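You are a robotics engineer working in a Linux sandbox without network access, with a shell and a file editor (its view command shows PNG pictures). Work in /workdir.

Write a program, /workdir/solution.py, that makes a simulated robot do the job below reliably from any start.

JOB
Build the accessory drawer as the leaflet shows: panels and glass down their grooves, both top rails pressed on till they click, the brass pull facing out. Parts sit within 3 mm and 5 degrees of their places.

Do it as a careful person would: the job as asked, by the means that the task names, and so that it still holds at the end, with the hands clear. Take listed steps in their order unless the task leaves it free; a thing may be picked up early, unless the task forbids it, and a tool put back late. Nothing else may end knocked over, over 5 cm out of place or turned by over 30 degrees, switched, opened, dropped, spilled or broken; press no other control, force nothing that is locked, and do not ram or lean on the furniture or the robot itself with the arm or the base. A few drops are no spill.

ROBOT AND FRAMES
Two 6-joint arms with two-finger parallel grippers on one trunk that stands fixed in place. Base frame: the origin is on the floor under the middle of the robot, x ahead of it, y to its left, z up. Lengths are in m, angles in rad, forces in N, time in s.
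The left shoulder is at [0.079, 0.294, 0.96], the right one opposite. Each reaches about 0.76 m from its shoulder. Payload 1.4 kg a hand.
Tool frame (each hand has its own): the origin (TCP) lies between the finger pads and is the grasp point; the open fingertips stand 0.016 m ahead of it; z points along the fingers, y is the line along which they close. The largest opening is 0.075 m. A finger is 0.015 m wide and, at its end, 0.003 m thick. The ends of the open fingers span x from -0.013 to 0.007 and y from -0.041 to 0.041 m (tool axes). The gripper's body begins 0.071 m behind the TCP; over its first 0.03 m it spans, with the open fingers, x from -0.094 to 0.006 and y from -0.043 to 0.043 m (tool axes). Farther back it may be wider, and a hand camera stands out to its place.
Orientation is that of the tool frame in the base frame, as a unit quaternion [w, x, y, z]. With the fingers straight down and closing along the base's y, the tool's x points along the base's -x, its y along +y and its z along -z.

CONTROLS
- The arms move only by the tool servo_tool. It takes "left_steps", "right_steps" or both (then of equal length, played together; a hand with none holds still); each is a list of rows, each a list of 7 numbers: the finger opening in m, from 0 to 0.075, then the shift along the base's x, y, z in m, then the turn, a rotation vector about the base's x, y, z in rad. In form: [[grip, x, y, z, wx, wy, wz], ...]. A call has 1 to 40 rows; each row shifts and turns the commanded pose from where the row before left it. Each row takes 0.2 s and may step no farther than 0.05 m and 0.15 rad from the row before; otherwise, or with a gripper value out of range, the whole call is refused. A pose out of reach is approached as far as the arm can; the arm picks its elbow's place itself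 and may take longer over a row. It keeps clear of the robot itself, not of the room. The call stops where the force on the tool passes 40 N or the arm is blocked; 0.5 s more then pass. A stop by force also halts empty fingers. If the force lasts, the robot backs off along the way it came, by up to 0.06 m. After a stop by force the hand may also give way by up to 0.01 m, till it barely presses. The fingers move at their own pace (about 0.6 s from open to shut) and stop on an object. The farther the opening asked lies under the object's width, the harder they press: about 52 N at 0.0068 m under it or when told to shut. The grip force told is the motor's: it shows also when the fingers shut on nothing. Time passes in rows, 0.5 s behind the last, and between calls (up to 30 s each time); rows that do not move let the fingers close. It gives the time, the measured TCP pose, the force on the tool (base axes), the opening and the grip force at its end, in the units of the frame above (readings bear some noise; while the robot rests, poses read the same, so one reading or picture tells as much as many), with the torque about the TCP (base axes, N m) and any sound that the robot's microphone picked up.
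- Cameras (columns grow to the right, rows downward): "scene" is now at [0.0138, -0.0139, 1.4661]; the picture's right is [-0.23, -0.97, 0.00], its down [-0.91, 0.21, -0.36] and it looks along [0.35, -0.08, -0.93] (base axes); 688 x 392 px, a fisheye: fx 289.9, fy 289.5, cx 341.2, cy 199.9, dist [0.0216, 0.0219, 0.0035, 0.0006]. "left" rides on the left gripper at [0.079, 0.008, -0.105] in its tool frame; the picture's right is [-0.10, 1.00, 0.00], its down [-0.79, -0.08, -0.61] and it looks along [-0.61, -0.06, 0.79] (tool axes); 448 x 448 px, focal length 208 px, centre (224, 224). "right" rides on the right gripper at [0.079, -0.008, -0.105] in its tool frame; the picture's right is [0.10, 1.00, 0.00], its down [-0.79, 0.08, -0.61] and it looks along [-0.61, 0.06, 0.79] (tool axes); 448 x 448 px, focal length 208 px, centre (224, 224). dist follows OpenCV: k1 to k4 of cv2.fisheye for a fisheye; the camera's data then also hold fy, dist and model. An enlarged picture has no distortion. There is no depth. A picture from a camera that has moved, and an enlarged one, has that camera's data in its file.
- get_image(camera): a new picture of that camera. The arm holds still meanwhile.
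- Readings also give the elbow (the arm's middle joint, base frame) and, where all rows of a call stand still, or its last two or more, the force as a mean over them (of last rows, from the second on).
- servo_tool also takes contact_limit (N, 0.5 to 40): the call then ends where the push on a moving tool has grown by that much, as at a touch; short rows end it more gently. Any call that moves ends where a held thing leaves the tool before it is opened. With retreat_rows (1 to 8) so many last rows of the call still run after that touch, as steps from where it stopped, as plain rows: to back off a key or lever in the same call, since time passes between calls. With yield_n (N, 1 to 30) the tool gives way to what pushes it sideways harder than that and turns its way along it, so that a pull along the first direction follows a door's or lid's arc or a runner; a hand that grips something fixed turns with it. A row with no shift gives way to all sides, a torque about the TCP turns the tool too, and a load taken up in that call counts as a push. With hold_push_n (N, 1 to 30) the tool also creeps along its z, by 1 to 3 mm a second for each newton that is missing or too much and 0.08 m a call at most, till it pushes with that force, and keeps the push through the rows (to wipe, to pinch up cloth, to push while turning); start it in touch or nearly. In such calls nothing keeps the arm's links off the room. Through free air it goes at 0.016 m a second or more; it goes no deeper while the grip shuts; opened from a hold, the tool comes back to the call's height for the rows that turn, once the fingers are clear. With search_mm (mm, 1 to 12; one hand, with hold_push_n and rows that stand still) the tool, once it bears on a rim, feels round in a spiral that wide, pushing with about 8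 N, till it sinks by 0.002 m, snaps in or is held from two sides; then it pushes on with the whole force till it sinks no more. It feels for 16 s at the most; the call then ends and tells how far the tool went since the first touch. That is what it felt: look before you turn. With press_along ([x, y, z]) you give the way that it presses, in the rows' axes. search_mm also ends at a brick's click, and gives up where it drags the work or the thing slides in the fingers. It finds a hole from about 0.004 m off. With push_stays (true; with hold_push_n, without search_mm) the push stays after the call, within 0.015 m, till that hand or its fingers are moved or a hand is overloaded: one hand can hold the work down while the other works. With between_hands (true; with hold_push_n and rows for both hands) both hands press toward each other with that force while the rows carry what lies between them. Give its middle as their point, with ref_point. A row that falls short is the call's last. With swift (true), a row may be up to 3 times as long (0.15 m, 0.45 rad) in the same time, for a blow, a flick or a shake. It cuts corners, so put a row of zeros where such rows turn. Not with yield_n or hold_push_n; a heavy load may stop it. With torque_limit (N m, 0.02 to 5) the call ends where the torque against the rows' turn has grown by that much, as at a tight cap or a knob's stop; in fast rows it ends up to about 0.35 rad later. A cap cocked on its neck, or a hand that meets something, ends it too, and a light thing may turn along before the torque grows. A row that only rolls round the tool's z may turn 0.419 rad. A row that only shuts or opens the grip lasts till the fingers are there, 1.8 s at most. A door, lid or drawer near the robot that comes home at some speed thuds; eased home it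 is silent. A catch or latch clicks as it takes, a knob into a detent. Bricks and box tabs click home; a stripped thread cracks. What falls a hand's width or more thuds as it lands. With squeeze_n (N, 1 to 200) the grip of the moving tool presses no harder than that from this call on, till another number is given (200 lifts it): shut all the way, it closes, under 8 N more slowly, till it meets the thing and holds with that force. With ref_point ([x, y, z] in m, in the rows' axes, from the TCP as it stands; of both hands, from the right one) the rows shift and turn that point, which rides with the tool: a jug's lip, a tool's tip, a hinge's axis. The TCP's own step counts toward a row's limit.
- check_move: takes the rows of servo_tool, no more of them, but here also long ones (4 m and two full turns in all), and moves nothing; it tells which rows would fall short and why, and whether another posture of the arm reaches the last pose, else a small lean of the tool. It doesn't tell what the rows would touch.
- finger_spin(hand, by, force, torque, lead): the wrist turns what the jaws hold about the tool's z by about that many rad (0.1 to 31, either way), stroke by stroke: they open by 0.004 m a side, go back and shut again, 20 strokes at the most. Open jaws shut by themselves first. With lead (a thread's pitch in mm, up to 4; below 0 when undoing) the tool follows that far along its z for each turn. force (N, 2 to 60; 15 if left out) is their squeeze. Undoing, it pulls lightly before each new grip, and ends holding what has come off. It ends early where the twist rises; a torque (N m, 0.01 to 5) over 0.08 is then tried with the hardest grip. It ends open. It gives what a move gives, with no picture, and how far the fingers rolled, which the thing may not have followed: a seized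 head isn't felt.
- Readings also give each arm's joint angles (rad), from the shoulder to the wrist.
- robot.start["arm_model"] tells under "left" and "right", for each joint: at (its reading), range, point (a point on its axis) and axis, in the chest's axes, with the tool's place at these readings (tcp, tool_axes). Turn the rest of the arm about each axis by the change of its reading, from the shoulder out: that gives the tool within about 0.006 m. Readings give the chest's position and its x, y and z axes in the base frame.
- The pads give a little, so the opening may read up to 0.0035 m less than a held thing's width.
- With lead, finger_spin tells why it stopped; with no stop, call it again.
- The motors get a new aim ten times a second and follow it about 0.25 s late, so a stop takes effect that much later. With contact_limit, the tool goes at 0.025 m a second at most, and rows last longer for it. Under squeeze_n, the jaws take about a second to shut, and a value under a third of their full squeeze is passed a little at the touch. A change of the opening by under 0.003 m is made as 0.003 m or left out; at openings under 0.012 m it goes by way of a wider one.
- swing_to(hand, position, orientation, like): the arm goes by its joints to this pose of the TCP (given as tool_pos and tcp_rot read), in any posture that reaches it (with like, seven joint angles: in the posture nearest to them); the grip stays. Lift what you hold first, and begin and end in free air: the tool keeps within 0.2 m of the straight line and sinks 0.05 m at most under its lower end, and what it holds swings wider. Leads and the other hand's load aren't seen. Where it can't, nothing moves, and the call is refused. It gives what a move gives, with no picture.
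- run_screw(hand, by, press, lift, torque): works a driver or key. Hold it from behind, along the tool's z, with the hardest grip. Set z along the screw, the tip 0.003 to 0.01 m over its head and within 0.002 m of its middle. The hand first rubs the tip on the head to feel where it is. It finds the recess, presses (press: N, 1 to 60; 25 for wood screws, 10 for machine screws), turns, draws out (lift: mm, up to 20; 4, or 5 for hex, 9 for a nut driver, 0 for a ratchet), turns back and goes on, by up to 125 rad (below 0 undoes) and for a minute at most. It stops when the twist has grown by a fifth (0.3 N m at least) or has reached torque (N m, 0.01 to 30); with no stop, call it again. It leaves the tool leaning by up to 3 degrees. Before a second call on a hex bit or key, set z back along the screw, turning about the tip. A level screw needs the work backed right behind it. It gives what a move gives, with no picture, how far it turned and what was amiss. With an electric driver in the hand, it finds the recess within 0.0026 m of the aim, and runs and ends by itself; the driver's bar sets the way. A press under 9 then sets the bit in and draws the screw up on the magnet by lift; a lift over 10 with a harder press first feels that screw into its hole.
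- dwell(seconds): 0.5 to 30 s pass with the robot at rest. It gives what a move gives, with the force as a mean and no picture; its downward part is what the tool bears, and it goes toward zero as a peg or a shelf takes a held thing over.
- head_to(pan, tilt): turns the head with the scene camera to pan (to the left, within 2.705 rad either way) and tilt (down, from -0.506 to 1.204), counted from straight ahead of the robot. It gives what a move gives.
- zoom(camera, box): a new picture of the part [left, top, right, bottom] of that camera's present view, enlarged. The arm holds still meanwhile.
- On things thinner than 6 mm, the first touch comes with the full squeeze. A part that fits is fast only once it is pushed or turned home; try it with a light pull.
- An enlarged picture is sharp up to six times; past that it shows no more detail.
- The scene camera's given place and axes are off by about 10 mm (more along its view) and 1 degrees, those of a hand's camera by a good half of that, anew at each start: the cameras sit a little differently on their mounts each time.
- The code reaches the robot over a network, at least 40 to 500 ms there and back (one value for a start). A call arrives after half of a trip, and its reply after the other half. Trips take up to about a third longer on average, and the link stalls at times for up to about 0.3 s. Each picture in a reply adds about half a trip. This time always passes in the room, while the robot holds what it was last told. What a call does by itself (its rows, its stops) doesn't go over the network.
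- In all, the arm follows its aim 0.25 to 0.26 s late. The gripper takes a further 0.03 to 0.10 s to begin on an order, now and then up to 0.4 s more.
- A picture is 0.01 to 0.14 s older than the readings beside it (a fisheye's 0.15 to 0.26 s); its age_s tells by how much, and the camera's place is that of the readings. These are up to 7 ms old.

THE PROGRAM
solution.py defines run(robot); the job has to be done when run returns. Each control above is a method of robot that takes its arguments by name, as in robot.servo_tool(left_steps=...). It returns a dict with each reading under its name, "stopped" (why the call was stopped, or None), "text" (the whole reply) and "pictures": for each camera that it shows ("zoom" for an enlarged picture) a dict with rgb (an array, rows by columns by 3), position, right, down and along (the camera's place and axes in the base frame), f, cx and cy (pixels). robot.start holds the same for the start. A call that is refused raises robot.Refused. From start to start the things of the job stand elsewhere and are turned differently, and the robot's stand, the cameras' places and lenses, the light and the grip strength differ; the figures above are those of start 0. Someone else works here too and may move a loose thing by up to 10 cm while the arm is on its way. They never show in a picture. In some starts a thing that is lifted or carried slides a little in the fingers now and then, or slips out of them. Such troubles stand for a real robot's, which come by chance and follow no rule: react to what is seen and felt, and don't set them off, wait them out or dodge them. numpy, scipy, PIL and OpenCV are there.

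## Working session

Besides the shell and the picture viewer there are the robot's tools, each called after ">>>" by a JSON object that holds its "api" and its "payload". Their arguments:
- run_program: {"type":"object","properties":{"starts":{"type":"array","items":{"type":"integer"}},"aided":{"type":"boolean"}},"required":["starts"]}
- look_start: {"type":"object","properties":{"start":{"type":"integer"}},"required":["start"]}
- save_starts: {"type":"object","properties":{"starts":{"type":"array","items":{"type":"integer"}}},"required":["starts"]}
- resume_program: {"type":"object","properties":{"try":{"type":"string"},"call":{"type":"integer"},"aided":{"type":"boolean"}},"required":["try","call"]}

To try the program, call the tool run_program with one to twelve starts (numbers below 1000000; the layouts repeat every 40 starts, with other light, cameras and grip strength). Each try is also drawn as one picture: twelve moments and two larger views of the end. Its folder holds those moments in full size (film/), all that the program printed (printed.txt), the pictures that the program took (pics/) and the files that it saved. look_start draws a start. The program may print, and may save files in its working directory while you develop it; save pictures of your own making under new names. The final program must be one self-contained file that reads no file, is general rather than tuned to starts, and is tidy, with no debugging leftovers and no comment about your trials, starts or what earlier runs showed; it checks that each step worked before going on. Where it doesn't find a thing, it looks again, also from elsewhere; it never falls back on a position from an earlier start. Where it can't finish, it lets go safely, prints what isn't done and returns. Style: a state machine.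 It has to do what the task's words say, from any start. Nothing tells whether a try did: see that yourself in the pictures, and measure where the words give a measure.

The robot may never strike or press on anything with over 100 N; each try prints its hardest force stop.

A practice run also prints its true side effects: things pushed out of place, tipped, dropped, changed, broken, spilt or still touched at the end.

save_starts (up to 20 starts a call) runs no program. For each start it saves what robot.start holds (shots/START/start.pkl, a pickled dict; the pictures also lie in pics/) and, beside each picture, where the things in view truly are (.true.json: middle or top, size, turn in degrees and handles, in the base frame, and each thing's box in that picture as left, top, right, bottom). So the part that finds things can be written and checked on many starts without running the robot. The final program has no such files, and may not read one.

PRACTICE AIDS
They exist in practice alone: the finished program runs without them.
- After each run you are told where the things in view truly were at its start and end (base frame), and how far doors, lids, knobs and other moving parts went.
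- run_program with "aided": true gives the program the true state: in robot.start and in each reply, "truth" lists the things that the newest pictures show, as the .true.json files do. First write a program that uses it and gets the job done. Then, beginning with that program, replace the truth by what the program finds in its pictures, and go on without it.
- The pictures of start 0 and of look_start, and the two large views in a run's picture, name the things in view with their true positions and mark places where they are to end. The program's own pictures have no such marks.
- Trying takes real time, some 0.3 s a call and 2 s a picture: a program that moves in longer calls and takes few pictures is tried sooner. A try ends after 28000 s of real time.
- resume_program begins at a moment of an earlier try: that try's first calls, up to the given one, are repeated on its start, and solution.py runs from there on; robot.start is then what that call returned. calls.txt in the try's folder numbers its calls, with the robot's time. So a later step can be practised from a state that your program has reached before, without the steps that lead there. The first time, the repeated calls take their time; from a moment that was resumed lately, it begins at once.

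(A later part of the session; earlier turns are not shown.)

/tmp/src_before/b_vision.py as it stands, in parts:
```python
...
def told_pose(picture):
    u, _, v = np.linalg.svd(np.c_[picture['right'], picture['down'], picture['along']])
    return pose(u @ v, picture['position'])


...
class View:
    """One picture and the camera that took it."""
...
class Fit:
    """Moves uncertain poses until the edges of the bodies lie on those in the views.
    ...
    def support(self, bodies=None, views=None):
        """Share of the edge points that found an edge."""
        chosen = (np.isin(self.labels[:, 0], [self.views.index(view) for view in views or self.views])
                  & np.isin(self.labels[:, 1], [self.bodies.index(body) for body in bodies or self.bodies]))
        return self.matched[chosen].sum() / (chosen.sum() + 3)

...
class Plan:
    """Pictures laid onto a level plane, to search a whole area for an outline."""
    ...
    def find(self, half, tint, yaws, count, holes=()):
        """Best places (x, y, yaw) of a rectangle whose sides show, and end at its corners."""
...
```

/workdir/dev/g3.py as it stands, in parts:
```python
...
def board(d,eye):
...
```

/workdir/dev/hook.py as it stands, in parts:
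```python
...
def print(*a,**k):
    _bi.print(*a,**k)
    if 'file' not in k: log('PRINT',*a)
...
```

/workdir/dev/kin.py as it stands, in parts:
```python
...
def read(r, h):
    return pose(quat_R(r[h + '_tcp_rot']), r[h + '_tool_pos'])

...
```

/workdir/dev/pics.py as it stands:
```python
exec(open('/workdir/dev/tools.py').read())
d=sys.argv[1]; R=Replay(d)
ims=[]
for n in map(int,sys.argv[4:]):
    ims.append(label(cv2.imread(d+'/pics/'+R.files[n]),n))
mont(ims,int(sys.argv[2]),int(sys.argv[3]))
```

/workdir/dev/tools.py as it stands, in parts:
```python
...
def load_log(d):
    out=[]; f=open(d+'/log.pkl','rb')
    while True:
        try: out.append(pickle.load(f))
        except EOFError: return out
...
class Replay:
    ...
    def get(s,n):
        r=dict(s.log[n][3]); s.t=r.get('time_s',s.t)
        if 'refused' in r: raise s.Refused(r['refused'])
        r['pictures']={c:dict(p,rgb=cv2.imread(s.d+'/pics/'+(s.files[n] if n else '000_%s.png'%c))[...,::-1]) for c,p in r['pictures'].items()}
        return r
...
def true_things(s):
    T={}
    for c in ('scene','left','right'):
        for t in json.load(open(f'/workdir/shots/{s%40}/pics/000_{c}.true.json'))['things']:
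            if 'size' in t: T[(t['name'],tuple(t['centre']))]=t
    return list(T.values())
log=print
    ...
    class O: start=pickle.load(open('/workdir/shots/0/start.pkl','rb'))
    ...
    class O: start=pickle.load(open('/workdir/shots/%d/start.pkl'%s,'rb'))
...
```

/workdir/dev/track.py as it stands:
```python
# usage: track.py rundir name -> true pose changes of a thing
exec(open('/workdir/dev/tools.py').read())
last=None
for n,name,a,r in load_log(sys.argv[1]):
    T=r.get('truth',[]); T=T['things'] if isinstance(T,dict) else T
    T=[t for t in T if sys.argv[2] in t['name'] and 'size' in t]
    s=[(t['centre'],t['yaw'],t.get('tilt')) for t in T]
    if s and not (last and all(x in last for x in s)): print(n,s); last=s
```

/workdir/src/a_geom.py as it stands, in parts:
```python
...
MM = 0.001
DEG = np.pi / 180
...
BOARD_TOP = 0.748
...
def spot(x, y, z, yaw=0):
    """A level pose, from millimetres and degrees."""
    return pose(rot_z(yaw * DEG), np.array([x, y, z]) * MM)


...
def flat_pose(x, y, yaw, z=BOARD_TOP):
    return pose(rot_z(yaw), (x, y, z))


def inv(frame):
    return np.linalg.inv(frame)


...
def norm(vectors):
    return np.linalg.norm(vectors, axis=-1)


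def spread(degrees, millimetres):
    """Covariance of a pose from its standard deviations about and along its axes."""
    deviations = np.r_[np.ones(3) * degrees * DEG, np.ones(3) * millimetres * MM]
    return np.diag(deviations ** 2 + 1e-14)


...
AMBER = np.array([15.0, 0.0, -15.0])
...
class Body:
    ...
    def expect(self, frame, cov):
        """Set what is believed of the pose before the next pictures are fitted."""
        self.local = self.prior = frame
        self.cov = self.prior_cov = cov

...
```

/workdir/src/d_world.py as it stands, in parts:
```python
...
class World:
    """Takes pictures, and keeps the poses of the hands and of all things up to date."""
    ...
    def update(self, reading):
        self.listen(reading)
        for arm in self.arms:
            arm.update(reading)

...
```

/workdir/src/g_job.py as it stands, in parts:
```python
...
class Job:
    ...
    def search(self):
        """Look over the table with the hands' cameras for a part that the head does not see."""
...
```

View /tmp/a.png

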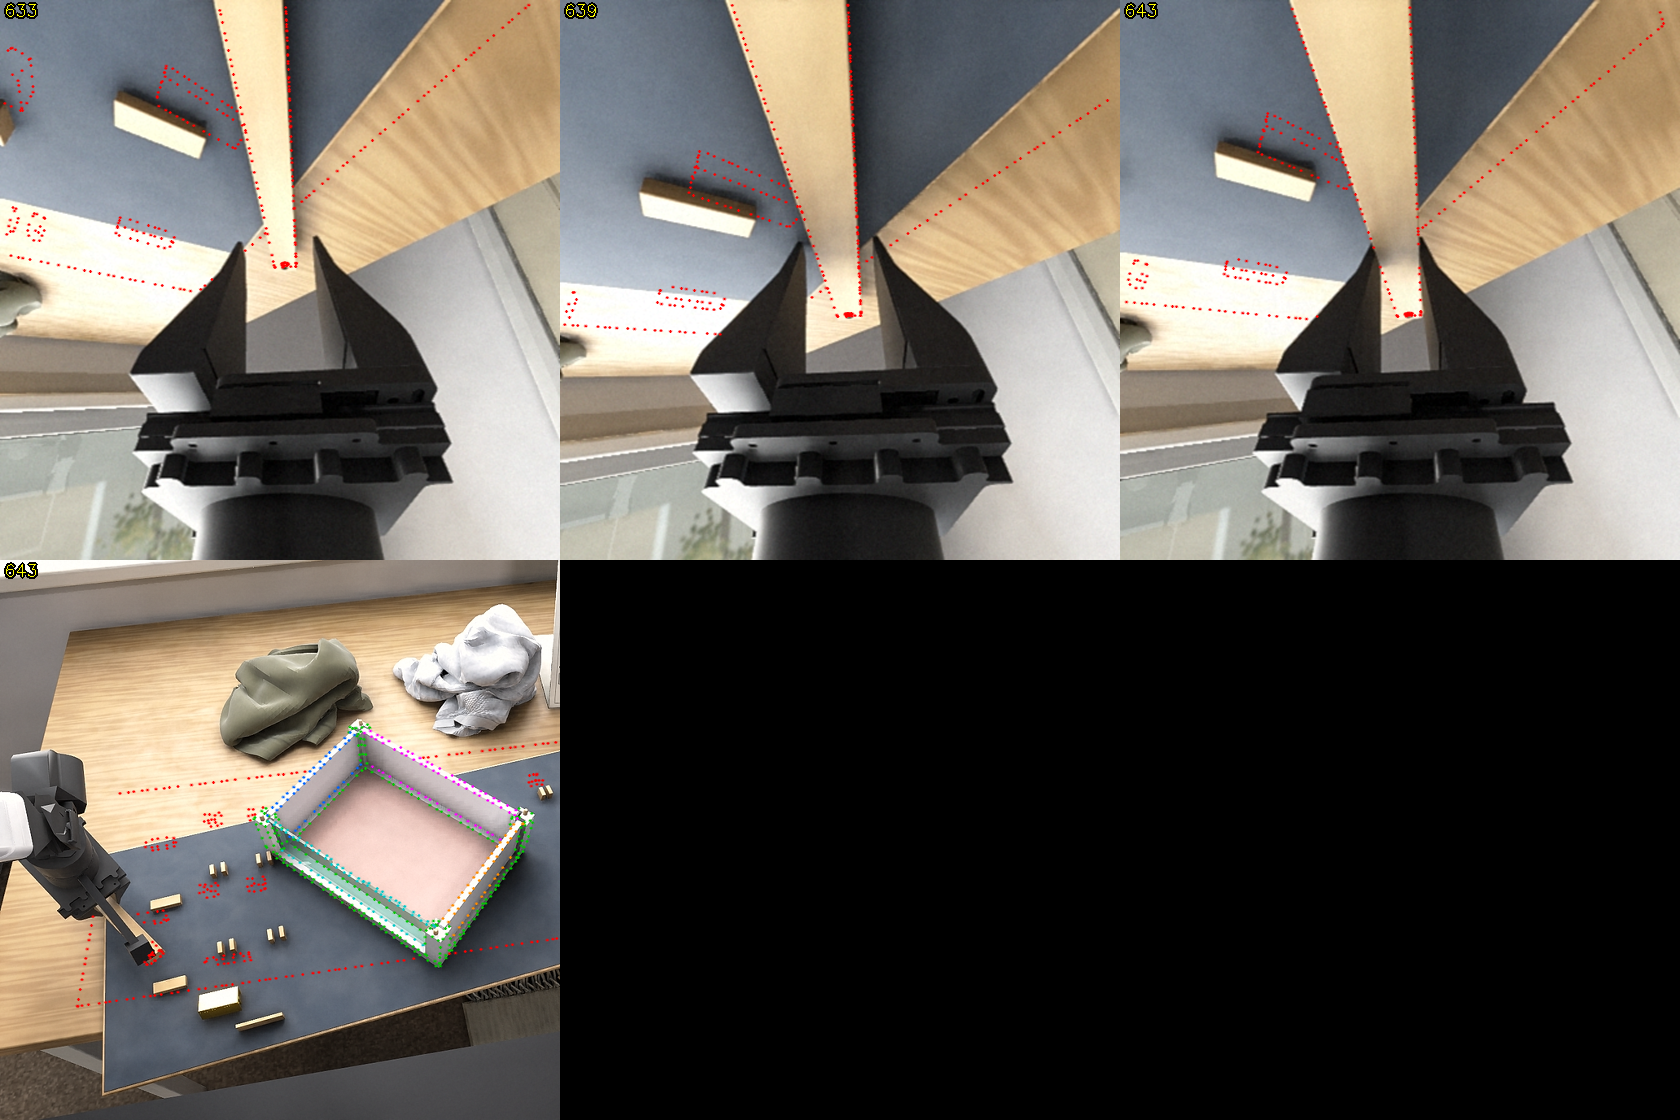

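```bash
cd /workdir && export OMP_NUM_THREADS=1 && sed -n 262,345p runs/020_start19/dbg.txt | cut -c1-170; ls runs/020_start19; python3 dev/track.py runs/020_start19 drawer | cut -c1-120;  python3 dev/track.py runs/020_start19 glass | cut -c1-120 | head -12
```

```text
   318 best glass pane 0.05 (787.4 230.0 783.6 | y90.4 p0.0 r6.0)
   319 best glass pane 0.22 (580.4 135.5 783.6 | y133.8 p0.0 r0.7)
   321 obsn l[-2.1 -1.2 -3.0|5.0 6.4 -0.7] M 71
   322 best glass pane 0.18 (474.5 -254.7 783.5 | y-0.3 p-0.1 r-0.3)
   323 best glass pane 0.34 (646.9 -667.6 783.6 | y110.2 p0.0 r-0.3)
   324 best glass pane 0.05 (698.3 -674.7 783.6 | y115.2 p-0.0 r-0.1)
   325 best glass pane 0.15 (684.4 -692.7 783.5 | y114.8 p0.0 r-5.9)
   328 obsn r[-0.4 -5.1 -2.9|-3.9 5.3 -1.8] M 25
   329 best glass pane 0.43 (475.1 -263.3 784.2 | y0.3 p-0.0 r-6.9)
   330 best glass pane 0.49 (573.3 -659.5 783.9 | y138.3 p0.2 r5.2)
   331 best glass pane 0.35 (454.3 -519.6 783.6 | y0.7 p0.0 r0.2)
   332 best glass pane 0.56 (590.5 -674.8 783.9 | y138.2 p-0.1 r5.1)
   334 obsn r[-0.2 -5.8 -2.7|-3.9 12.0 1.7] M 61
   335 best glass pane 0.18 (474.4 -256.9 783.6 | y0.7 p0.0 r-0.0)
   336 best glass pane 0.83 (681.0 -139.3 784.2 | y13.9 p0.1 r10.3)
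336 586s PLAN
TASK drawer floor right to board take (-64.3 99.0 77.1 | y-0.0 p21.0 r180.0) goal (0.0 -25.0 0.0 | y-56.3 p0.0 r0.0) (23,)
336 586s APPROACH
   338 obsn r[-4.9 0.4 -0.9|15.0 8.4 -9.2] M 69 T 91 d[-0.0 0.0 0.3|-0.3 -0.7 0.0]
338 602s DESCEND
   340 obsn r[-4.9 0.5 -0.9|14.9 8.2 -9.5] M 67 T 93 d[-0.0 -0.0 -0.0|0.1 -0.0 0.0]
   342 obs r[-5.0 0.5 -1.0|16.1 7.5 -9.3] M 82 T 87 d[0.0 -0.0 -0.0|-0.2 0.6 0.0]
342 611s GRASP
   grip 0.0074
343 614s DRAG
   346 best drawer floor 0.85 (472.3 -76.8 748.0 | y103.2 p0.0 r-0.0)
   349 best drawer floor 0.86 (458.2 -56.2 748.0 | y103.6 p0.0 r-0.0)
   352 best drawer floor 0.20 (450.6 -45.0 748.0 | y115.4 p0.0 r-0.0)
   355 best drawer floor 0.10 (457.1 -39.9 748.0 | y128.9 p0.0 r-0.0)
   358 best drawer floor 0.07 (452.6 -45.1 748.0 | y140.8 p0.0 r-0.0)
   361 best drawer floor 0.05 (455.6 -46.0 748.0 | y151.9 p0.0 r-0.0)
   364 best drawer floor 0.08 (462.4 -44.6 748.0 | y164.4 p0.0 r-0.0)
PRINT drag: the drawer does not follow the hand
364 658s RECOVER
   grip 0.0343
367 668s LOOK_ROUND
   371 best drawer floor 0.06 (462.7 -44.9 748.0 | y164.0 p0.0 r-0.0)
   371 best drawer floor 0.88 (517.6 -53.5 748.0 | y138.9 p0.0 r-0.0)
   372 best glass pane 0.16 (685.9 -138.5 780.2 | y13.9 p0.1 r10.7)
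   373 best glass pane 0.06 (474.0 -257.2 783.6 | y0.4 p-0.0 r-5.9)
   374 best glass pane 0.31 (375.9 483.8 783.6 | y1.6 p-0.0 r0.6)
   375 best glass pane 0.37 (358.5 479.3 783.9 | y1.5 p-0.0 r-5.3)
   376 best glass pane 0.29 (401.9 484.5 783.6 | y1.6 p-0.0 r0.3)
   377 best first top rail 0.98 (486.9 -479.3 755.4 | y159.1 p-2.0 r2.4)
   378 best second top rail 0.98 (533.6 313.6 755.0 | y34.7 p-0.1 r-0.4)
   379 best brass pull 0.86 (369.3 186.6 754.2 | y88.7 p0.6 r17.4)
   379 best brass pull 0.86 (369.4 186.6 754.0 | y88.7 p0.6 r17.4)
379 672s SEARCH
   381 obsn l[-0.8 -1.7 -2.9|-4.1 19.8 -3.0] M 30
   382 best glass pane 0.00 (474.6 -257.0 783.6 | y0.5 p0.0 r0.0)
   383 best glass pane 0.30 (670.8 519.0 784.0 | y1.1 p-0.0 r4.7)
   384 best glass pane 0.56 (640.8 543.2 784.7 | y10.6 p0.2 r12.0)
   385 best glass pane 0.49 (409.7 582.6 783.6 | y-179.0 p0.0 r1.6)
   387 obsn l[-0.2 -2.0 -3.0|-0.1 14.1 -1.2] M 52
   388 best glass pane 0.00 (474.6 -257.0 783.6 | y0.5 p0.0 r0.0)
   389 best glass pane 0.02 (742.2 364.8 783.6 | y120.6 p-0.0 r0.0)
   390 best glass pane 0.42 (678.3 267.2 783.6 | y118.9 p0.1 r-0.4)
   391 best glass pane 0.26 (633.7 187.0 783.6 | y159.2 p-0.0 r-0.3)
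   393 obsn l[-1.3 -2.0 -2.9|0.7 8.7 -1.0] M 70
   394 best glass pane 0.07 (474.1 -257.5 783.6 | y0.3 p-0.0 r0.3)
   395 best glass pane 0.05 (719.1 165.2 783.6 | y24.3 p0.0 r0.2)
   396 best glass pane 0.06 (697.2 156.6 783.6 | y25.8 p0.0 r-0.2)
   397 best glass pane 0.45 (565.5 165.0 783.6 | y90.5 p-0.0 r-0.1)
   400 obsn r[1.6 -5.2 -2.4|-6.4 3.7 -2.0] M 40
   401 best glass pane 0.24 (474.2 -256.8 783.6 | y1.0 p-0.0 r-0.0)
   402 best glass pane 0.43 (464.9 -529.8 783.4 | y0.8 p0.0 r5.6)
   403 best glass pane 0.36 (441.9 -527.9 783.6 | y0.6 p0.0 r6.1)
   404 best glass pane 0.30 (484.5 -528.8 783.6 | y0.8 p-0.0 r0.4)
   406 obsn r[1.7 -5.6 -2.2|-8.8 10.6 -0.1] M 58
   407 best glass pane 0.10 (474.4 -256.3 783.6 | y0.6 p0.0 r-0.1)
   408 best glass pane 0.26 (673.2 311.3 784.1 | y2.5 p0.0 r5.1)
   409 best glass pane 0.79 (487.3 -323.6 783.6 | y0.4 p-0.0 r0.1)
409 735s PLAN
TASK drawer floor right to board take (71.9 99.0 76.6 | y-0.0 p7.0 r180.0) goal (0.0 -25.0 0.0 | y-35.6 p0.0 r0.0) (22,)
409 735s APPROACH
   411 obsn r[-4.9 -2.0 -2.1|11.9 15.7 -3.9] M 70 T 79 d[-0.0 0.0 -0.1|-1.1 -1.8 0.0]
411 752s DESCEND
   413 obsn r[-4.8 -1.9 -2.2|12.9 15.8 -3.8] M 69 T 78 d[-0.0 -0.0 -0.0|-0.2 0.3 0.0]
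   415 obsn r[-4.9 -2.0 -2.1|13.0 16.0 -4.4] M 65 T 79 d[-0.0 -0.0 -0.0|-0.1 0.2 0.0]
415 762s GRASP
   grip 0.0074
416 766s DRAG
   419 best drawer floor 0.90 (505.9 -60.4 748.0 | y136.2 p0.0 r-0.0)
   422 best drawer floor 0.85 (476.7 -72.5 748.0 | y128.5 p0.0 r-0.0)
calls.txt
dbg.txt
film
film.png
log.pkl
pics
printed.txt
solution.py
0 [([0.497, -0.111, 0.796], 106.0, 0)]
103 [([0.497, -0.111, 0.796], 106.0, 0), ([0.792, -0.555, 0.873], -95.0, 0)]
107 [([0.498, -0.111, 0.796], 106.0, 0), ([0.792, -0.555, 0.873], -95.0, 0)]
108 [([0.494, -0.113, 0.796], 105.0, 0)]
109 [([0.485, -0.103, 0.796], 104.0, 0)]
111 [([0.481, -0.097, 0.796], 105.0, 0)]
129 [([0.481, -0.097, 0.796], 105.0, 0), ([0.792, -0.555, 0.873], -95.0, 0)]
343 [([0.48, -0.097, 0.796], 105.0, 0)]
345 [([0.471, -0.088, 0.796], 102.0, 0)]
347 [([0.459, -0.067, 0.796], 103.0, 0)]
348 [([0.457, -0.067, 0.796], 102.0, 0)]
351 [([0.462, -0.067, 0.796], 105.0, 0)]
353 [([0.473, -0.066, 0.796], 109.0, 0)]
354 [([0.48, -0.066, 0.796], 113.0, 0)]
356 [([0.485, -0.065, 0.796], 116.0, 0)]
357 [([0.488, -0.067, 0.796], 120.0, 0)]
359 [([0.495, -0.067, 0.796], 124.0, 0)]
360 [([0.5, -0.065, 0.797], 127.0, 0)]
362 [([0.509, -0.061, 0.8], 131.0, 1)]
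363 [([0.518, -0.056, 0.804], 134.0, 3)]
365 [([0.516, -0.065, 0.799], 137.0, 1)]
366 [([0.516, -0.066, 0.796], 137.0, 0)]
399 [([0.516, -0.066, 0.796], 137.0, 0), ([0.792, -0.555, 0.873], -95.0, 0)]
418 [([0.505, -0.073, 0.797], 135.0, 0)]
420 [([0.492, -0.079, 0.797], 132.0, 0)]
421 [([0.475, -0.084, 0.797], 127.0, 0)]
423 [([0.452, -0.08, 0.796], 125.0, 0)]
424 [([0.45, -0.079, 0.796], 126.0, 0)]
426 [([0.463, -0.081, 0.796], 132.0, 0)]
427 [([0.468, -0.087, 0.796], 137.0, 0)]
429 [([0.46, -0.089, 0.796], 142.0, 0)]
430 [([0.396, -0.025, 0.796], -176.0, 0)]
432 [([0.395, -0.027, 0.796], -175.0, 0)]
433 [([0.423, -0.052, 0.796], -176.0, 0)]
435 [([0.435, -0.059, 0.796], -176.0, 0)]
436 [([0.447, -0.063, 0.796], -173.0, 0)]
438 [([0.463, -0.059, 0.796], -165.0, 0)]
439 [([0.463, -0.059, 0.796], -160.0, 0)]
441 [([0.462, -0.058, 0.796], -155.0, 0)]
442 [([0.471, -0.062, 0.796], -152.0, 0)]
444 [([0.477, -0.064, 0.796], -149.0, 0)]
445 [([0.486, -0.066, 0.797], -146.0, 0)]
447 [([0.491, -0.067, 0.801], -144.0, 2)]
448 [([0.485, -0.049, 0.803], -143.0, 3)]
449 [([0.477, -0.036, 0.802], -142.0, 3)]
450 [([0.47, -0.037, 0.799], -135.0, 2)]
451 [([0.471, -0.038, 0.796], -135.0, 0)]
487 [([0.471, -0.038, 0.796], -135.0, 0), ([0.792, -0.555, 0.873], -95.0, 0)]
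0 [([0.468, -0.334, 0.784], -1.0, 0)]
362 [([0.467, -0.334, 0.784], -1.0, 0)]
423 [([0.461, -0.328, 0.784], 1.0, 0)]
424 [([0.459, -0.327, 0.784], 1.0, 0)]
429 [([0.452, -0.329, 0.784], 3.0, 0)]
448 [([0.449, -0.312, 0.784], 3.0, 0)]
449 [([0.446, -0.299, 0.784], 5.0, 0)]
450 [([0.443, -0.287, 0.784], 7.0, 0)]
552 [([0.443, -0.289, 0.784], 7.0, 5)]
553 [([0.437, -0.287, 0.809], 7.0, 5)]
556 [([0.388, 0.014, 0.907], 45.0, 1)]
560 [([0.387, 0.014, 0.907], 45.0, 1)]
```

```bash
cd /workdir && export OMP_NUM_THREADS=1 && sed -n 1,50p runs/020_start19/dbg.txt | cut -c1-170; python3 - <<'E'
exec(open('/workdir/dev/tools.py').read())
for t in true_things(19): print(t['name'],t['centre'],t['yaw'],t.get('tilt'))
E
python3 dev/pics.py runs/020_start19 3 600 5 6 7
```

```text
0 0s WAKE
4 10s SURVEY
   8 best drawer floor 0.69 (495.2 -136.7 748.0 | y-73.5 p-0.0 r-0.0)
   9 best back panel 0.13 (471.5 -242.4 783.6 | y1.1 p0.0 r-1.0)
   10 best back panel 0.62 (457.3 68.6 783.5 | y-0.8 p0.1 r-1.1)
   11 best back panel 0.52 (494.5 68.1 783.6 | y-0.9 p-0.0 r-1.1)
   12 best back panel 0.66 (539.1 67.2 783.7 | y-0.8 p0.0 r-1.1)
   13 best first side panel 0.20 (500.5 249.9 783.6 | y-1.0 p0.0 r-0.3)
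   14 best first side panel 0.83 (500.1 131.8 783.6 | y179.1 p0.1 r1.0)
   15 best second side panel 0.11 (492.6 320.2 783.6 | y0.9 p-0.0 r-1.8)
   16 best second side panel 0.32 (674.8 -748.0 783.6 | y142.8 p0.0 r0.2)
   17 best second side panel 0.43 (208.9 293.1 783.6 | y61.6 p0.0 r-0.2)
   18 best second side panel 0.33 (385.6 -450.1 783.6 | y158.4 p0.1 r0.1)
   19 best glass pane 0.04 (465.9 -179.4 783.6 | y-0.6 p0.0 r-0.1)
   20 best glass pane 0.37 (352.2 446.1 784.0 | y179.7 p0.1 r-5.4)
   21 best glass pane 0.34 (373.0 443.0 783.6 | y179.7 p0.1 r-0.8)
   22 best glass pane 0.52 (269.4 127.0 783.8 | y90.3 p0.3 r-4.3)
   26 best drawer floor 0.62 (495.2 -136.6 748.0 | y-73.6 p-0.0 r-0.0)
   26 best drawer floor 0.63 (495.3 -136.6 748.0 | y106.4 p0.0 r0.0)
   30 best drawer floor 0.80 (499.4 -99.6 748.0 | y107.5 p0.0 r-0.0)
   31 best back panel 0.14 (457.1 69.0 784.0 | y-1.6 p0.1 r6.0)
   32 best back panel 0.56 (482.2 -329.8 783.6 | y0.4 p0.2 r0.5)
   33 best back panel 0.51 (222.9 -492.3 783.6 | y110.9 p0.0 r-0.0)
   34 best back panel 0.98 (476.0 -389.7 783.6 | y0.5 p-0.1 r-0.1)
   35 best first side panel 0.97 (503.8 108.3 781.3 | y-179.6 p0.1 r-0.0)
   36 best second side panel 0.10 (499.0 236.3 783.8 | y-0.6 p-0.1 r-5.5)
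   37 best second side panel 0.99 (501.2 172.8 783.6 | y0.5 p0.0 r-0.0)
   38 best glass pane 0.10 (474.6 -253.6 783.6 | y0.5 p0.0 r-0.1)
   39 best glass pane 0.33 (380.0 486.4 783.6 | y1.4 p0.0 r0.5)
   40 best glass pane 0.53 (362.8 -118.4 785.1 | y107.5 p-0.0 r-3.9)
   41 best glass pane 0.35 (358.9 485.5 783.6 | y1.4 p0.0 r0.2)
   45 best drawer floor 0.91 (499.6 -99.0 748.0 | y107.5 p0.0 r-0.0)
   45 best drawer floor 0.86 (499.6 -99.0 748.0 | y-72.5 p-0.0 r0.0)
45 44s LOOK_ROUND
   48 best drawer floor 0.89 (499.6 -99.1 748.0 | y107.5 p0.0 r-0.0)
   49 best back panel 0.98 (476.3 -388.5 783.6 | y0.4 p-0.1 r-0.2)
   50 best first side panel 0.95 (501.8 106.9 783.9 | y-179.5 p0.1 r-0.0)
   51 best second side panel 0.98 (501.4 172.0 783.6 | y0.5 p-0.0 r0.0)
   52 best glass pane 0.07 (473.9 -253.9 783.6 | y0.4 p-0.0 r-0.3)
   53 best glass pane 0.32 (380.5 483.8 783.6 | y1.6 p0.0 r0.3)
   54 best glass pane 0.48 (364.8 -117.2 785.3 | y107.5 p-0.0 r-4.6)
   55 best glass pane 0.39 (361.8 485.8 784.0 | y1.6 p0.0 r4.8)
   56 best first top rail 0.98 (430.4 -469.4 756.0 | y158.2 p-3.1 r2.7)
   57 best second top rail 0.98 (534.5 312.8 755.4 | y34.6 p-0.1 r-0.5)
   58 best brass pull 0.51 (401.8 242.6 758.8 | y-89.5 p-0.0 r28.1)
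   58 best brass pull 0.51 (401.8 242.6 758.8 | y-89.5 p-0.0 r28.0)
   59 best brass pull 0.50 (519.2 237.8 757.2 | y-92.2 p-3.6 r-90.3)
   59 best brass pull 0.50 (519.2 237.8 757.2 | y-92.2 p-3.7 r-90.3)
   60 best brass pull 0.85 (365.6 128.9 755.4 | y59.8 p0.7 r17.1)
   60 best brass pull 0.86 (365.7 129.0 755.3 | y59.8 p0.7 r17.1)
drawer floor [0.497, -0.111, 0.796] 106.0 0
side panel [0.504, 0.095, 0.784] -91.0 0
side panel [0.505, 0.16, 0.784] -91.0 0
back panel [0.467, -0.399, 0.784] -1.0 0
glass pane [0.468, -0.334, 0.784] -1.0 0
brass pull [0.368, 0.12, 0.756] 59.0 16
top rail [0.543, 0.3, 0.754] 123.0 0
top rail [0.416, -0.476, 0.762] -113.0 4
grey work board [0.471, -0.119, 0.752] -91.0 0Traceback (most recent call last):
  File "/workdir/dev/pics.py", line 5, in <module>
    ims.append(label(cv2.imread(d+'/pics/'+R.files[n]),n))
                                           ~~~~~~~^^^
KeyError: 5
```

View /tmp/a.png

```text
The path /tmp/a.png does not exist. Please provide a valid path.
```

```bash
cd /workdir && export OMP_NUM_THREADS=1 && python3 dev/pics.py runs/020_start19 3 560 6 7 8 28 29 30
```

```text
(no output)
```

View /tmp/a.png

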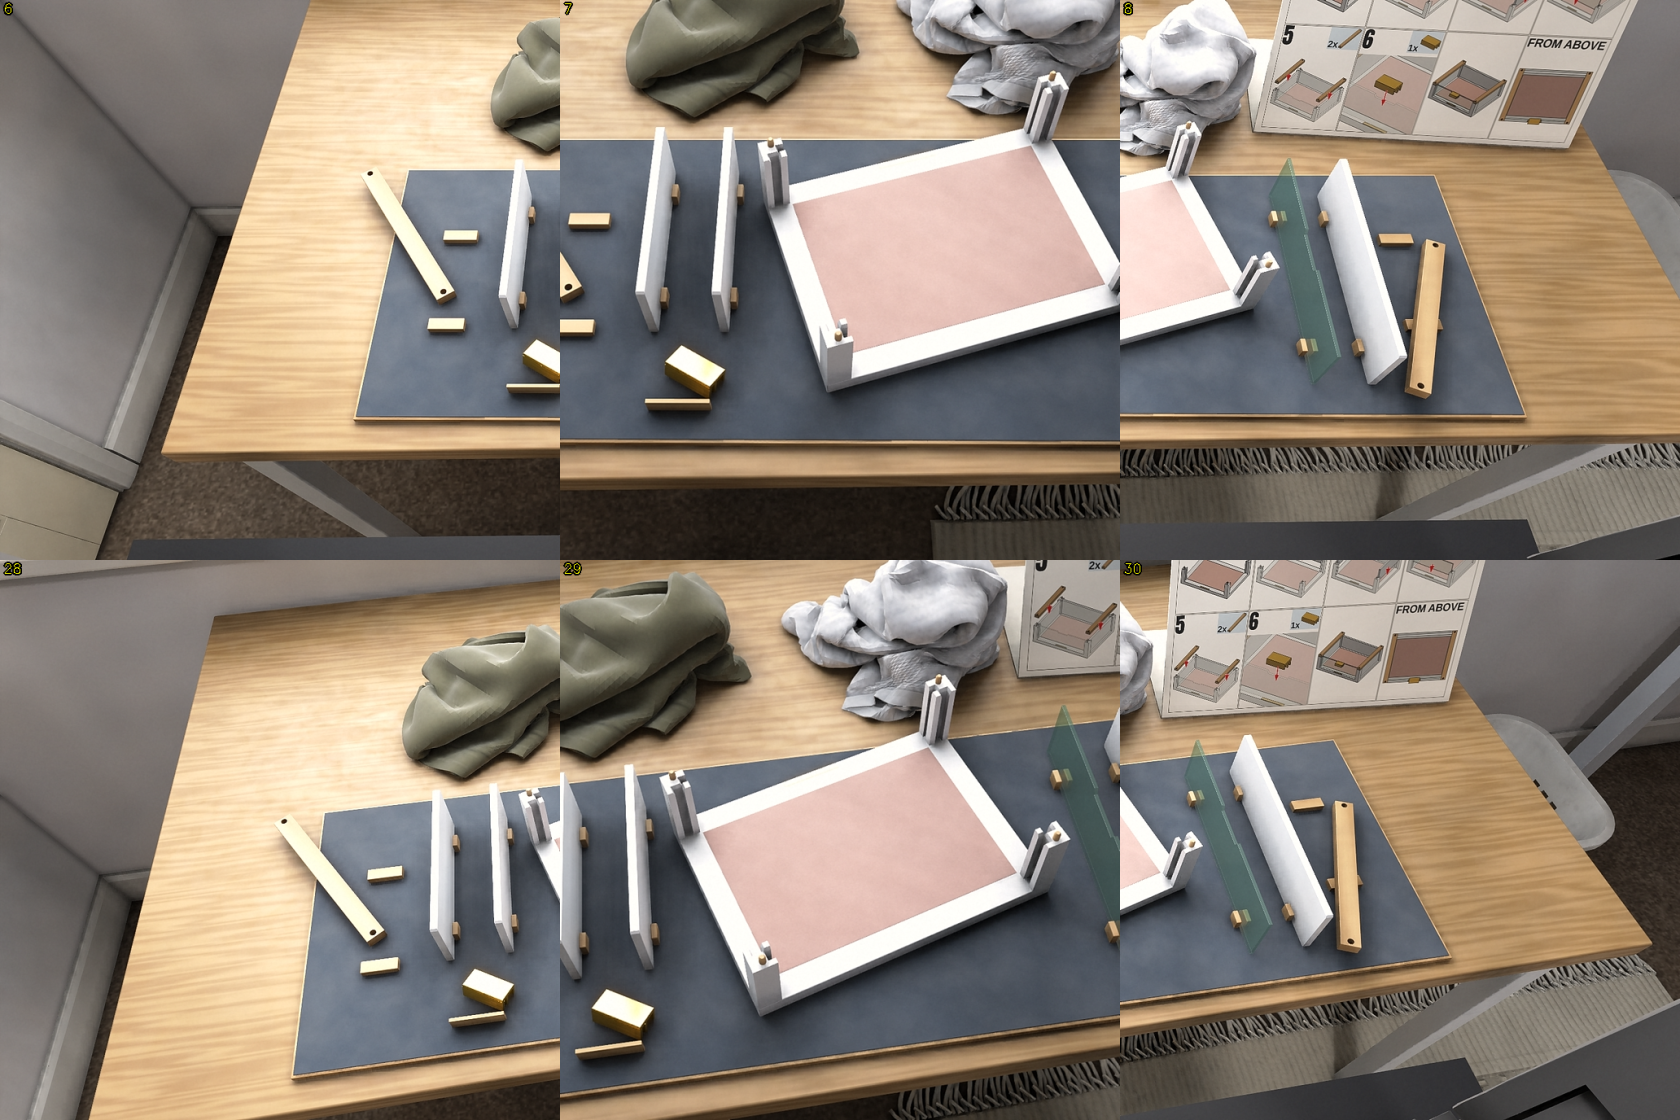

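```bash
cd /workdir && export OMP_NUM_THREADS=1
cat > dev/moved.py <<'E'
# things that moved with no hand near
exec(open('/workdir/dev/tools.py').read())
for d in sys.argv[1:]:
    if not os.path.exists(d+'/log.pkl'): continue
    last={}; hands=[]; out=[]
    for n,name,a,r in load_log(d):
        if 'left_tool_pos' in r: hands.append((n,np.array([r['left_tool_pos'],r['right_tool_pos']])))
        T=r.get('truth',[]); T=T['things'] if isinstance(T,dict) else T
        G={}
        for t in T:
            if 'size' in t: G.setdefault(t['name'],[]).append(t)
        for k,ts in G.items():
            P=np.array([t['centre'] for t in ts]); cnt=2 if k in('side panel','top rail') else 1
            if len(P)<cnt: continue
            if k in last:
                m,Q=last[k]
                for t,p in zip(ts,P):
                    dd=norm(Q-p); 
                    if dd.min()>0.012:
                        H=np.vstack([h for i,h in hands if i>=m-2]+[hands[-1][1]])
                        if norm(H-p).min()>(0.2 if 'drawer' in k else 0.12): out.append('%s@%d %s %dmm tilt%s'%(k[:10],n,p,dd.min()*1000,t.get('tilt')))
            last[k]=(n,P)
    print(d[5:],'; '.join(out[:3]))
E
python3 dev/moved.py runs/01[4-9]_* runs/020_* | grep '@'
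```

```text
016_start3 top rail@261 [0.44  0.383 0.746] 16mm tilt0
016_start6 back panel@117 [ 0.574 -0.183  0.8  ] 19mm tilt0
018_start6 brass pull@456 [0.525 0.268 0.756] 31mm tilt16
020_start19 side panel@347 [0.427 0.068 0.8  ] 24mm tilt0; side panel@353 [ 0.519 -0.198  0.8  ] 22mm tilt0; side panel@354 [ 0.533 -0.194  0.8  ] 14mm tilt0
```

```bash
cd /workdir && export OMP_NUM_THREADS=1 && n=$(grep -n "TASK brass" runs/020_start26/dbg.txt | head -1 | cut -d: -f1); sed -n "$((n-3)),$((n+75))p" runs/020_start26/dbg.txt | grep -v "best drawer" | cut -c1-150 | uniq -w 22; python3 dev/track.py runs/020_start26 brass
```

```text
   336 best brass pull 0.84 (237.0 201.9 754.3 | y-174.2 p-0.0 r16.3)
336 462s PLAN
TASK brass pull left to board take (-5.7 0.0 16.1 | y-0.0 p-21.0 r180.0) goal (-350.0 -135.0 8.3 | y180.0 p0.0 r16.0) ()
336 462s APPROACH
   339 obs l[1.0 -0.1 -1.6|0.2 -2.3 -1.5] M 75
   339 best brass pull 0.97 (236.1 201.7 756.4 | y-173.7 p1.4 r16.3)
339 480s DESCEND
   342 obs l[0.9 -0.1 -1.4|0.3 -2.5 -1.7] M 71/85 T 89/93 d[0.0 -0.1 -0.1|-0.2 -0.0 -0.5]
   345 obs l[0.9 -0.2 -1.4|0.3 -2.5 -1.4] M 72/78 T 80/92 d[0.2 -0.1 -0.1|-0.0 0.1 -0.1]
345 488s GRASP
   grip 0.0239
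346 491s LIFT
   350 obs l[1.0 -0.1 -1.4|0.1 -2.7 -0.9] M 79/81/79 T 76/92/70 d[-0.1 -1.0 -0.1|0.1 0.1 -0.6]
350 493s CARRY
   354 obs l[0.6 -0.2 -1.8|-0.3 -2.0 0.8] M 77/61/81 T 78/87/80 d[-0.1 -0.3 0.1|-0.2 -0.1 -0.1]
354 502s LAY_DOWN
356 507s RELEASE
   grip 0.04
358 510s LOOK_ROUND
   363 best brass pull 0.77 (245.9 211.1 755.6 | y88.2 p0.1 r17.5)
363 517s PLAN
TASK brass pull left to drawer floor take (5.7 -0.0 16.1 | y-0.0 p21.0 r180.0) goal (0.0 -105.9 75.8 | y0.0 p0.0 r0.0) ()
363 517s APPROACH
   366 obs l[-0.0 -0.6 -1.6|-1.2 -1.3 -0.9] M 76
   366 best brass pull 0.95 (244.8 209.8 755.8 | y88.1 p0.2 r16.7)
366 526s DESCEND
   369 obsn l[-0.1 -0.5 -1.6|-0.8 -1.4 -0.9] M 75/77 T 06/14 d[-0.0 -0.0 0.0|-0.1 0.1 0.1]
PRINT descend: the brass pull has moved
369 530s RECOVER
   grip 0.04
371 538s LOOK_ROUND
   376 best brass pull 0.18 (244.1 211.1 756.4 | y-91.5 p-0.3 r31.6)
   377 best brass pull 0.47 (242.5 266.3 757.8 | y-93.7 p1.7 r15.5)
   378 best brass pull 0.64 (193.9 113.4 757.8 | y-90.6 p-1.5 r12.5)
   379 best brass pull 0.69 (174.7 -526.4 757.9 | y-91.7 p-1.5 r13.3)
379 544s PLAN
TASK brass pull right to board take (-0.0 7.1 9.7 | y-90.0 p-36.0 r-180.0) goal (230.0 -45.0 8.3 | y-90.0 p0.0 r16.0) ()
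379 544s APPROACH
   382 obs r[1.0 2.1 2.9|-4.3 -12.0 -4.3] M 72
   382 best brass pull 0.63 (184.6 114.0 752.3 | y-90.8 p-0.2 r2.5)
382 567s DESCEND
   385 obsn r[1.2 2.7 3.4|-5.4 -12.2 -5.0] M 68/83 T 14/47 d[-0.1 -0.0 -0.1|-0.1 0.4 -0.2]
   388 obsW r[1.4 0.6 3.6|0.4 -16.9 -10.6] M 64/92 T 41/47 d[0.5 -0.0 0.3|-0.2 -1.0 0.0]
   391 obsn r[1.0 0.4 3.7|-0.7 -15.7 -12.5] M 66/93 T 53/58 d[0.2 -0.0 -0.3|-0.1 -0.4 0.1]
   394 obsn r[1.2 0.5 3.8|-0.3 -15.9 -12.6] M 64/94 T 38/50 d[-0.1 -0.0 -0.0|0.1 0.3 -0.1]
PRINT descend: the fingers do not get round the brass pull
394 588s RECOVER
   grip 0.063
397 596s LOOK_ROUND
   402 best brass pull 0.65 (195.4 113.9 751.2 | y-90.3 p-0.5 r12.7)
   403 best brass pull 0.56 (243.0 265.5 757.6 | y-93.2 p2.6 r91.3)
   404 best brass pull 0.64 (194.0 111.9 757.3 | y-90.6 p-1.4 r12.6)
   405 best brass pull 0.61 (176.0 -526.4 758.1 | y-92.1 p-1.6 r13.3)
405 603s PLAN
TASK brass pull right to board take (5.7 0.0 16.1 | y180.0 p-21.0 r180.0) goal (380.0 -105.0 8.3 | y-60.0 p0.0 r16.0) ()
405 603s APPROACH
   408 obs r[-2.3 2.3 2.6|7.0 9.3 -0.9] M 86
   408 best brass pull 0.62 (174.8 -528.7 756.5 | y-91.2 p1.3 r17.0)
408 619s DESCEND
   411 obsn r[-2.5 1.9 2.5|6.8 10.3 0.4] M 90/81 T 43/50 d[0.2 -0.0 0.2|-0.0 -0.6 0.1]
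   414 obsn r[-2.5 1.9 2.6|7.2 10.8 0.8] M 86/71 T 36/44 d[0.5 -0.0 0.0|-0.0 -1.7 -0.5]
   417 obsn r[-2.5 1.8 2.7|7.2 10.9 1.1] M 86/75 T 41/34 d[0.9 -0.0 0.1|-0.0 -2.9 -0.8]
0 [([0.238, 0.204, 0.756], -174.0, 16)]
324 [([0.239, 0.204, 0.756], -174.0, 16)]
347 [([0.238, 0.205, 0.786], -174.0, 16)]
351 [([0.249, 0.212, 0.789], 89.0, 15)]
355 [([0.247, 0.214, 0.765], 88.0, 16)]
356 [([0.247, 0.214, 0.757], 88.0, 16)]
357 [([0.248, 0.214, 0.756], 88.0, 16)]
367 [([0.263, 0.272, 0.756], 86.0, 16)]
436 [([0.263, 0.271, 0.756], 86.0, 16)]
```

```bash
cd /workdir && export OMP_NUM_THREADS=1 && ls runs | tr '\n' ' '; cat > dev/ovsets.py <<'E'
# all overview triples of all runs, with truth
def overviews(d):
    R=Replay(d); L=R.log; out=[]; T={}
    for i,e in enumerate(L):
        t=e[3].get('truth',[]); t=t['things'] if isinstance(t,dict) else t
        G={}
        for x in t:
            if 'size' in x: G.setdefault(x['name'],[]).append(x)
        T.update(G)
        if e[1]=='zoom' and list(e[2].get('box',[]))[:2]==[390,100]: out.append((i,dict(T)))
    return R,out
def triple(R,i): return [R.get(k)['pictures']['zoom'] for k in (i-2,i-1,i)]
RUNS=[d for d in sorted(glob.glob('/workdir/runs/*')) if os.path.exists(d+'/log.pkl')]
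E
cat > /tmp/b.py <<'E'
exec(open('/workdir/dev/tools.py').read()); exec(open('/workdir/dev/ovsets.py').read())
for d in RUNS:
    try: R,O=overviews(d)
    except Exception as e: continue
    if not O: continue
    s=int(d.split('start')[1]); tb=[t for t in true_things(s) if 'back' in t['name']][0]
    TB=flat_pose(*tb['centre'][:2],tb['yaw']*DEG)@inv(spot(280,0,0,90))
    w=World(R); views=[View(p,w.head) for p in triple(R,O[0][0])]
    w.head.expect(told_pose(views[0].lens), spread(1, [8, 8, 14])); o=''
    for cell in (6,12):
        w.head.local=w.head.prior
        plan = Plan(views, BOARD_TOP, w.AREA, cell * MM)
        for place in plan.find((437.5, 167.5), -AMBER, np.arange(-110, -69) * DEG, 1):
            w.head.local = w.head.prior
            w.board.expect(flat_pose(*place), spread([0, 0, 2], [20, 20, 0]))
            sup=Fit(views, [w.board], [w.head, w.board], []).search().support()
            o+=' | %4d %4d -> %4d %4d %.2f'%(*(place[:2]-TB[:2,3])/MM,*(w.board.world-TB)[:2,3]/MM,sup)
    print(d[14:],o)
E
python3 /tmp/b.py
```

```text
002_start0 004_start2 005_start2 006_start2 007_start2 008_start0 008_start14 008_start38 008_start7 009_start41 009_start42 009_start43 009_start44 009_start45 009_start46 009_start48 009_start49 009_start50 009_start51 009_start52 009_start54 010_start5 011_start5 012_start2 012_start5 013_start5 013_start7 014_start5 014_start7 015_start1 015_start3 015_start5 015_start7 016_start3 016_start6 016_start8 016_start9 017_start9 018_start1 018_start10 018_start11 018_start12 018_start6 018_start9 019_start1 019_start12 019_start13 019_start14 019_start15 019_start16 019_start17 019_start18 020_start18 020_start19 020_start20 020_start21 020_start22 020_start23 020_start24 020_start25 020_start26 020_start27 009_start41  |  -20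   -3 ->    0   -6 0.64 |  -20    2 ->    0   -4 0.64
009_start42  |   -2    4 ->    0    5 0.67 |    3   -1 ->    0    4 0.67
009_start43  |   -8  -10 ->    4  -11 0.71 |  -14  -10 ->    0  -10 0.70
009_start44  |   15   13 ->   11    3 0.62 |   21    7 ->   12    1 0.62
009_start45  |    0   12 ->   -3    6 0.64 |   -5   12 ->   -4    6 0.64
009_start46  |   -1   25 ->   -3   11 0.65 |   -7   19 ->   -4    9 0.65
009_start48  |  -20  -16 ->   -2    9 0.64 |  -20   -4 ->   -2   10 0.64
009_start49  |  -18    0 ->   -4   -2 0.66 |  -12   12 ->   -3    1 0.66
009_start50  |   12   -4 ->    6    0 0.69 |   18    1 ->    7    1 0.69
009_start51  |    0    2 ->    8    0 0.77 |    0    2 ->    8    0 0.77
009_start52  |    2    2 ->    5    6 0.66 |   -3   -3 ->    4    5 0.66
009_start54  |   13  -10 ->   12   -1 0.74 |    7   -4 ->   11    0 0.75
010_start5  |  -29    6 ->  -12    0 0.59 |  -29    0 ->  -12    0 0.59
013_start5  |  -29    6 ->  -12    0 0.59 |  -29    0 ->  -11    0 0.59
013_start7  |    0    0 ->    2   -5 0.60 |   -5    5 ->    1   -4 0.60
014_start5  |  -29    6 ->  -12    0 0.58 |  -29    0 ->  -12    0 0.58
014_start7  |    0    0 ->    2   -5 0.60 |   -5    5 ->    1   -4 0.60
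015_start1  |   -2  -15 ->   -2   -6 0.64 |   -8   -9 ->   -3   -4 0.64
015_start3  |   -2  -22 ->    4  -12 0.67 |   -2    1 ->    4   -7 0.67
015_start5  |  -29    6 ->  -12    0 0.58 |  -29    0 ->  -12    0 0.58
015_start7  |    0    0 ->    2   -5 0.60 |   -5    5 ->    1   -4 0.60
016_start3  |   -2  -16 ->    4  -10 0.67 |   -2    1 ->    4   -6 0.67
016_start6  |  -19  -10 ->   -3   -6 0.67 |  -19   -4 ->   -3   -4 0.67
016_start8  |    3    7 ->   11   -7 0.68 |    3    7 ->   11   -7 0.68
016_start9  |   11   -5 ->    7    0 0.66 |   11  -11 ->    7   -1 0.66
018_start1  |   -2  -15 ->   -2   -6 0.63 |   -8   -9 ->   -3   -4 0.63
018_start10  |    0   -4 ->   -5    1 0.65 |    6    1 ->   -4    2 0.65
018_start11  |  -24    2 ->   -1   -2 0.76 |  -24    2 ->    0   -1 0.76
018_start12  |  -21    2 ->  -13    6 0.65 |  -27   -3 ->  -14    5 0.65
018_start6  |  -19  -10 ->   -3   -6 0.66 |  -19   -4 ->   -3   -4 0.66
018_start9  |   11   -5 ->    7    0 0.65 |   11  -11 ->    7   -1 0.65
019_start1  |   -2  -15 ->   -2   -6 0.63 |   -8   -9 ->   -3   -3 0.63
019_start12  |  -21    2 ->  -13    7 0.68 |  -27   -3 ->  -14    5 0.68
019_start13  |   -1   -5 ->   -6   -5 0.63 |  -13    0 ->   -8   -3 0.63
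019_start14  |  -10   -4 ->  -12   -2 0.74 |  -16    7 ->   -8   -1 0.73
019_start15  |    3  -15 ->    0   -9 0.62 |   -2  -15 ->    0   -9 0.62
019_start16  |  -10   -4 ->    1   -4 0.65 |  -16    7 ->    0   -1 0.65
019_start17  |  -31  -15 ->  -12  -10 0.72 |  -37    2 ->  -12   -5 0.72
019_start18  |  -12    9 ->   -7    7 0.65 |  -18   15 ->  -12    9 0.69
020_start18  |  -12    9 ->   -8    7 0.68 |  -18   15 ->  -12    9 0.69
020_start19  |   18  129 ->   -4  154 0.48 |   12  123 ->    3  114 0.44
020_start20  |    9   -1 ->    0    0 0.66 |    9   -7 ->    0    0 0.65
020_start21  |   -1   28 ->    3    9 0.69 |   -1   28 ->    3    9 0.69
020_start22  |  -17   14 ->    9   -1 0.69 |  -11    2 ->   10   -5 0.69
020_start23  |   -6   14 ->   -3   -1 0.70 |  -12    8 ->   -4   -3 0.70
020_start24  |  -12   10 ->    3    2 0.63 |  -12   22 ->    3    4 0.63
020_start25  |   -6    0 ->    0   -2 0.63 |    0    5 ->    1    0 0.63
020_start26  |    5    0 ->   -2   -3 0.69 |    5    0 ->   -2   -3 0.69
020_start27  |   13   10 ->   11    9 0.63 |    7   10 ->   10   12 0.65
```

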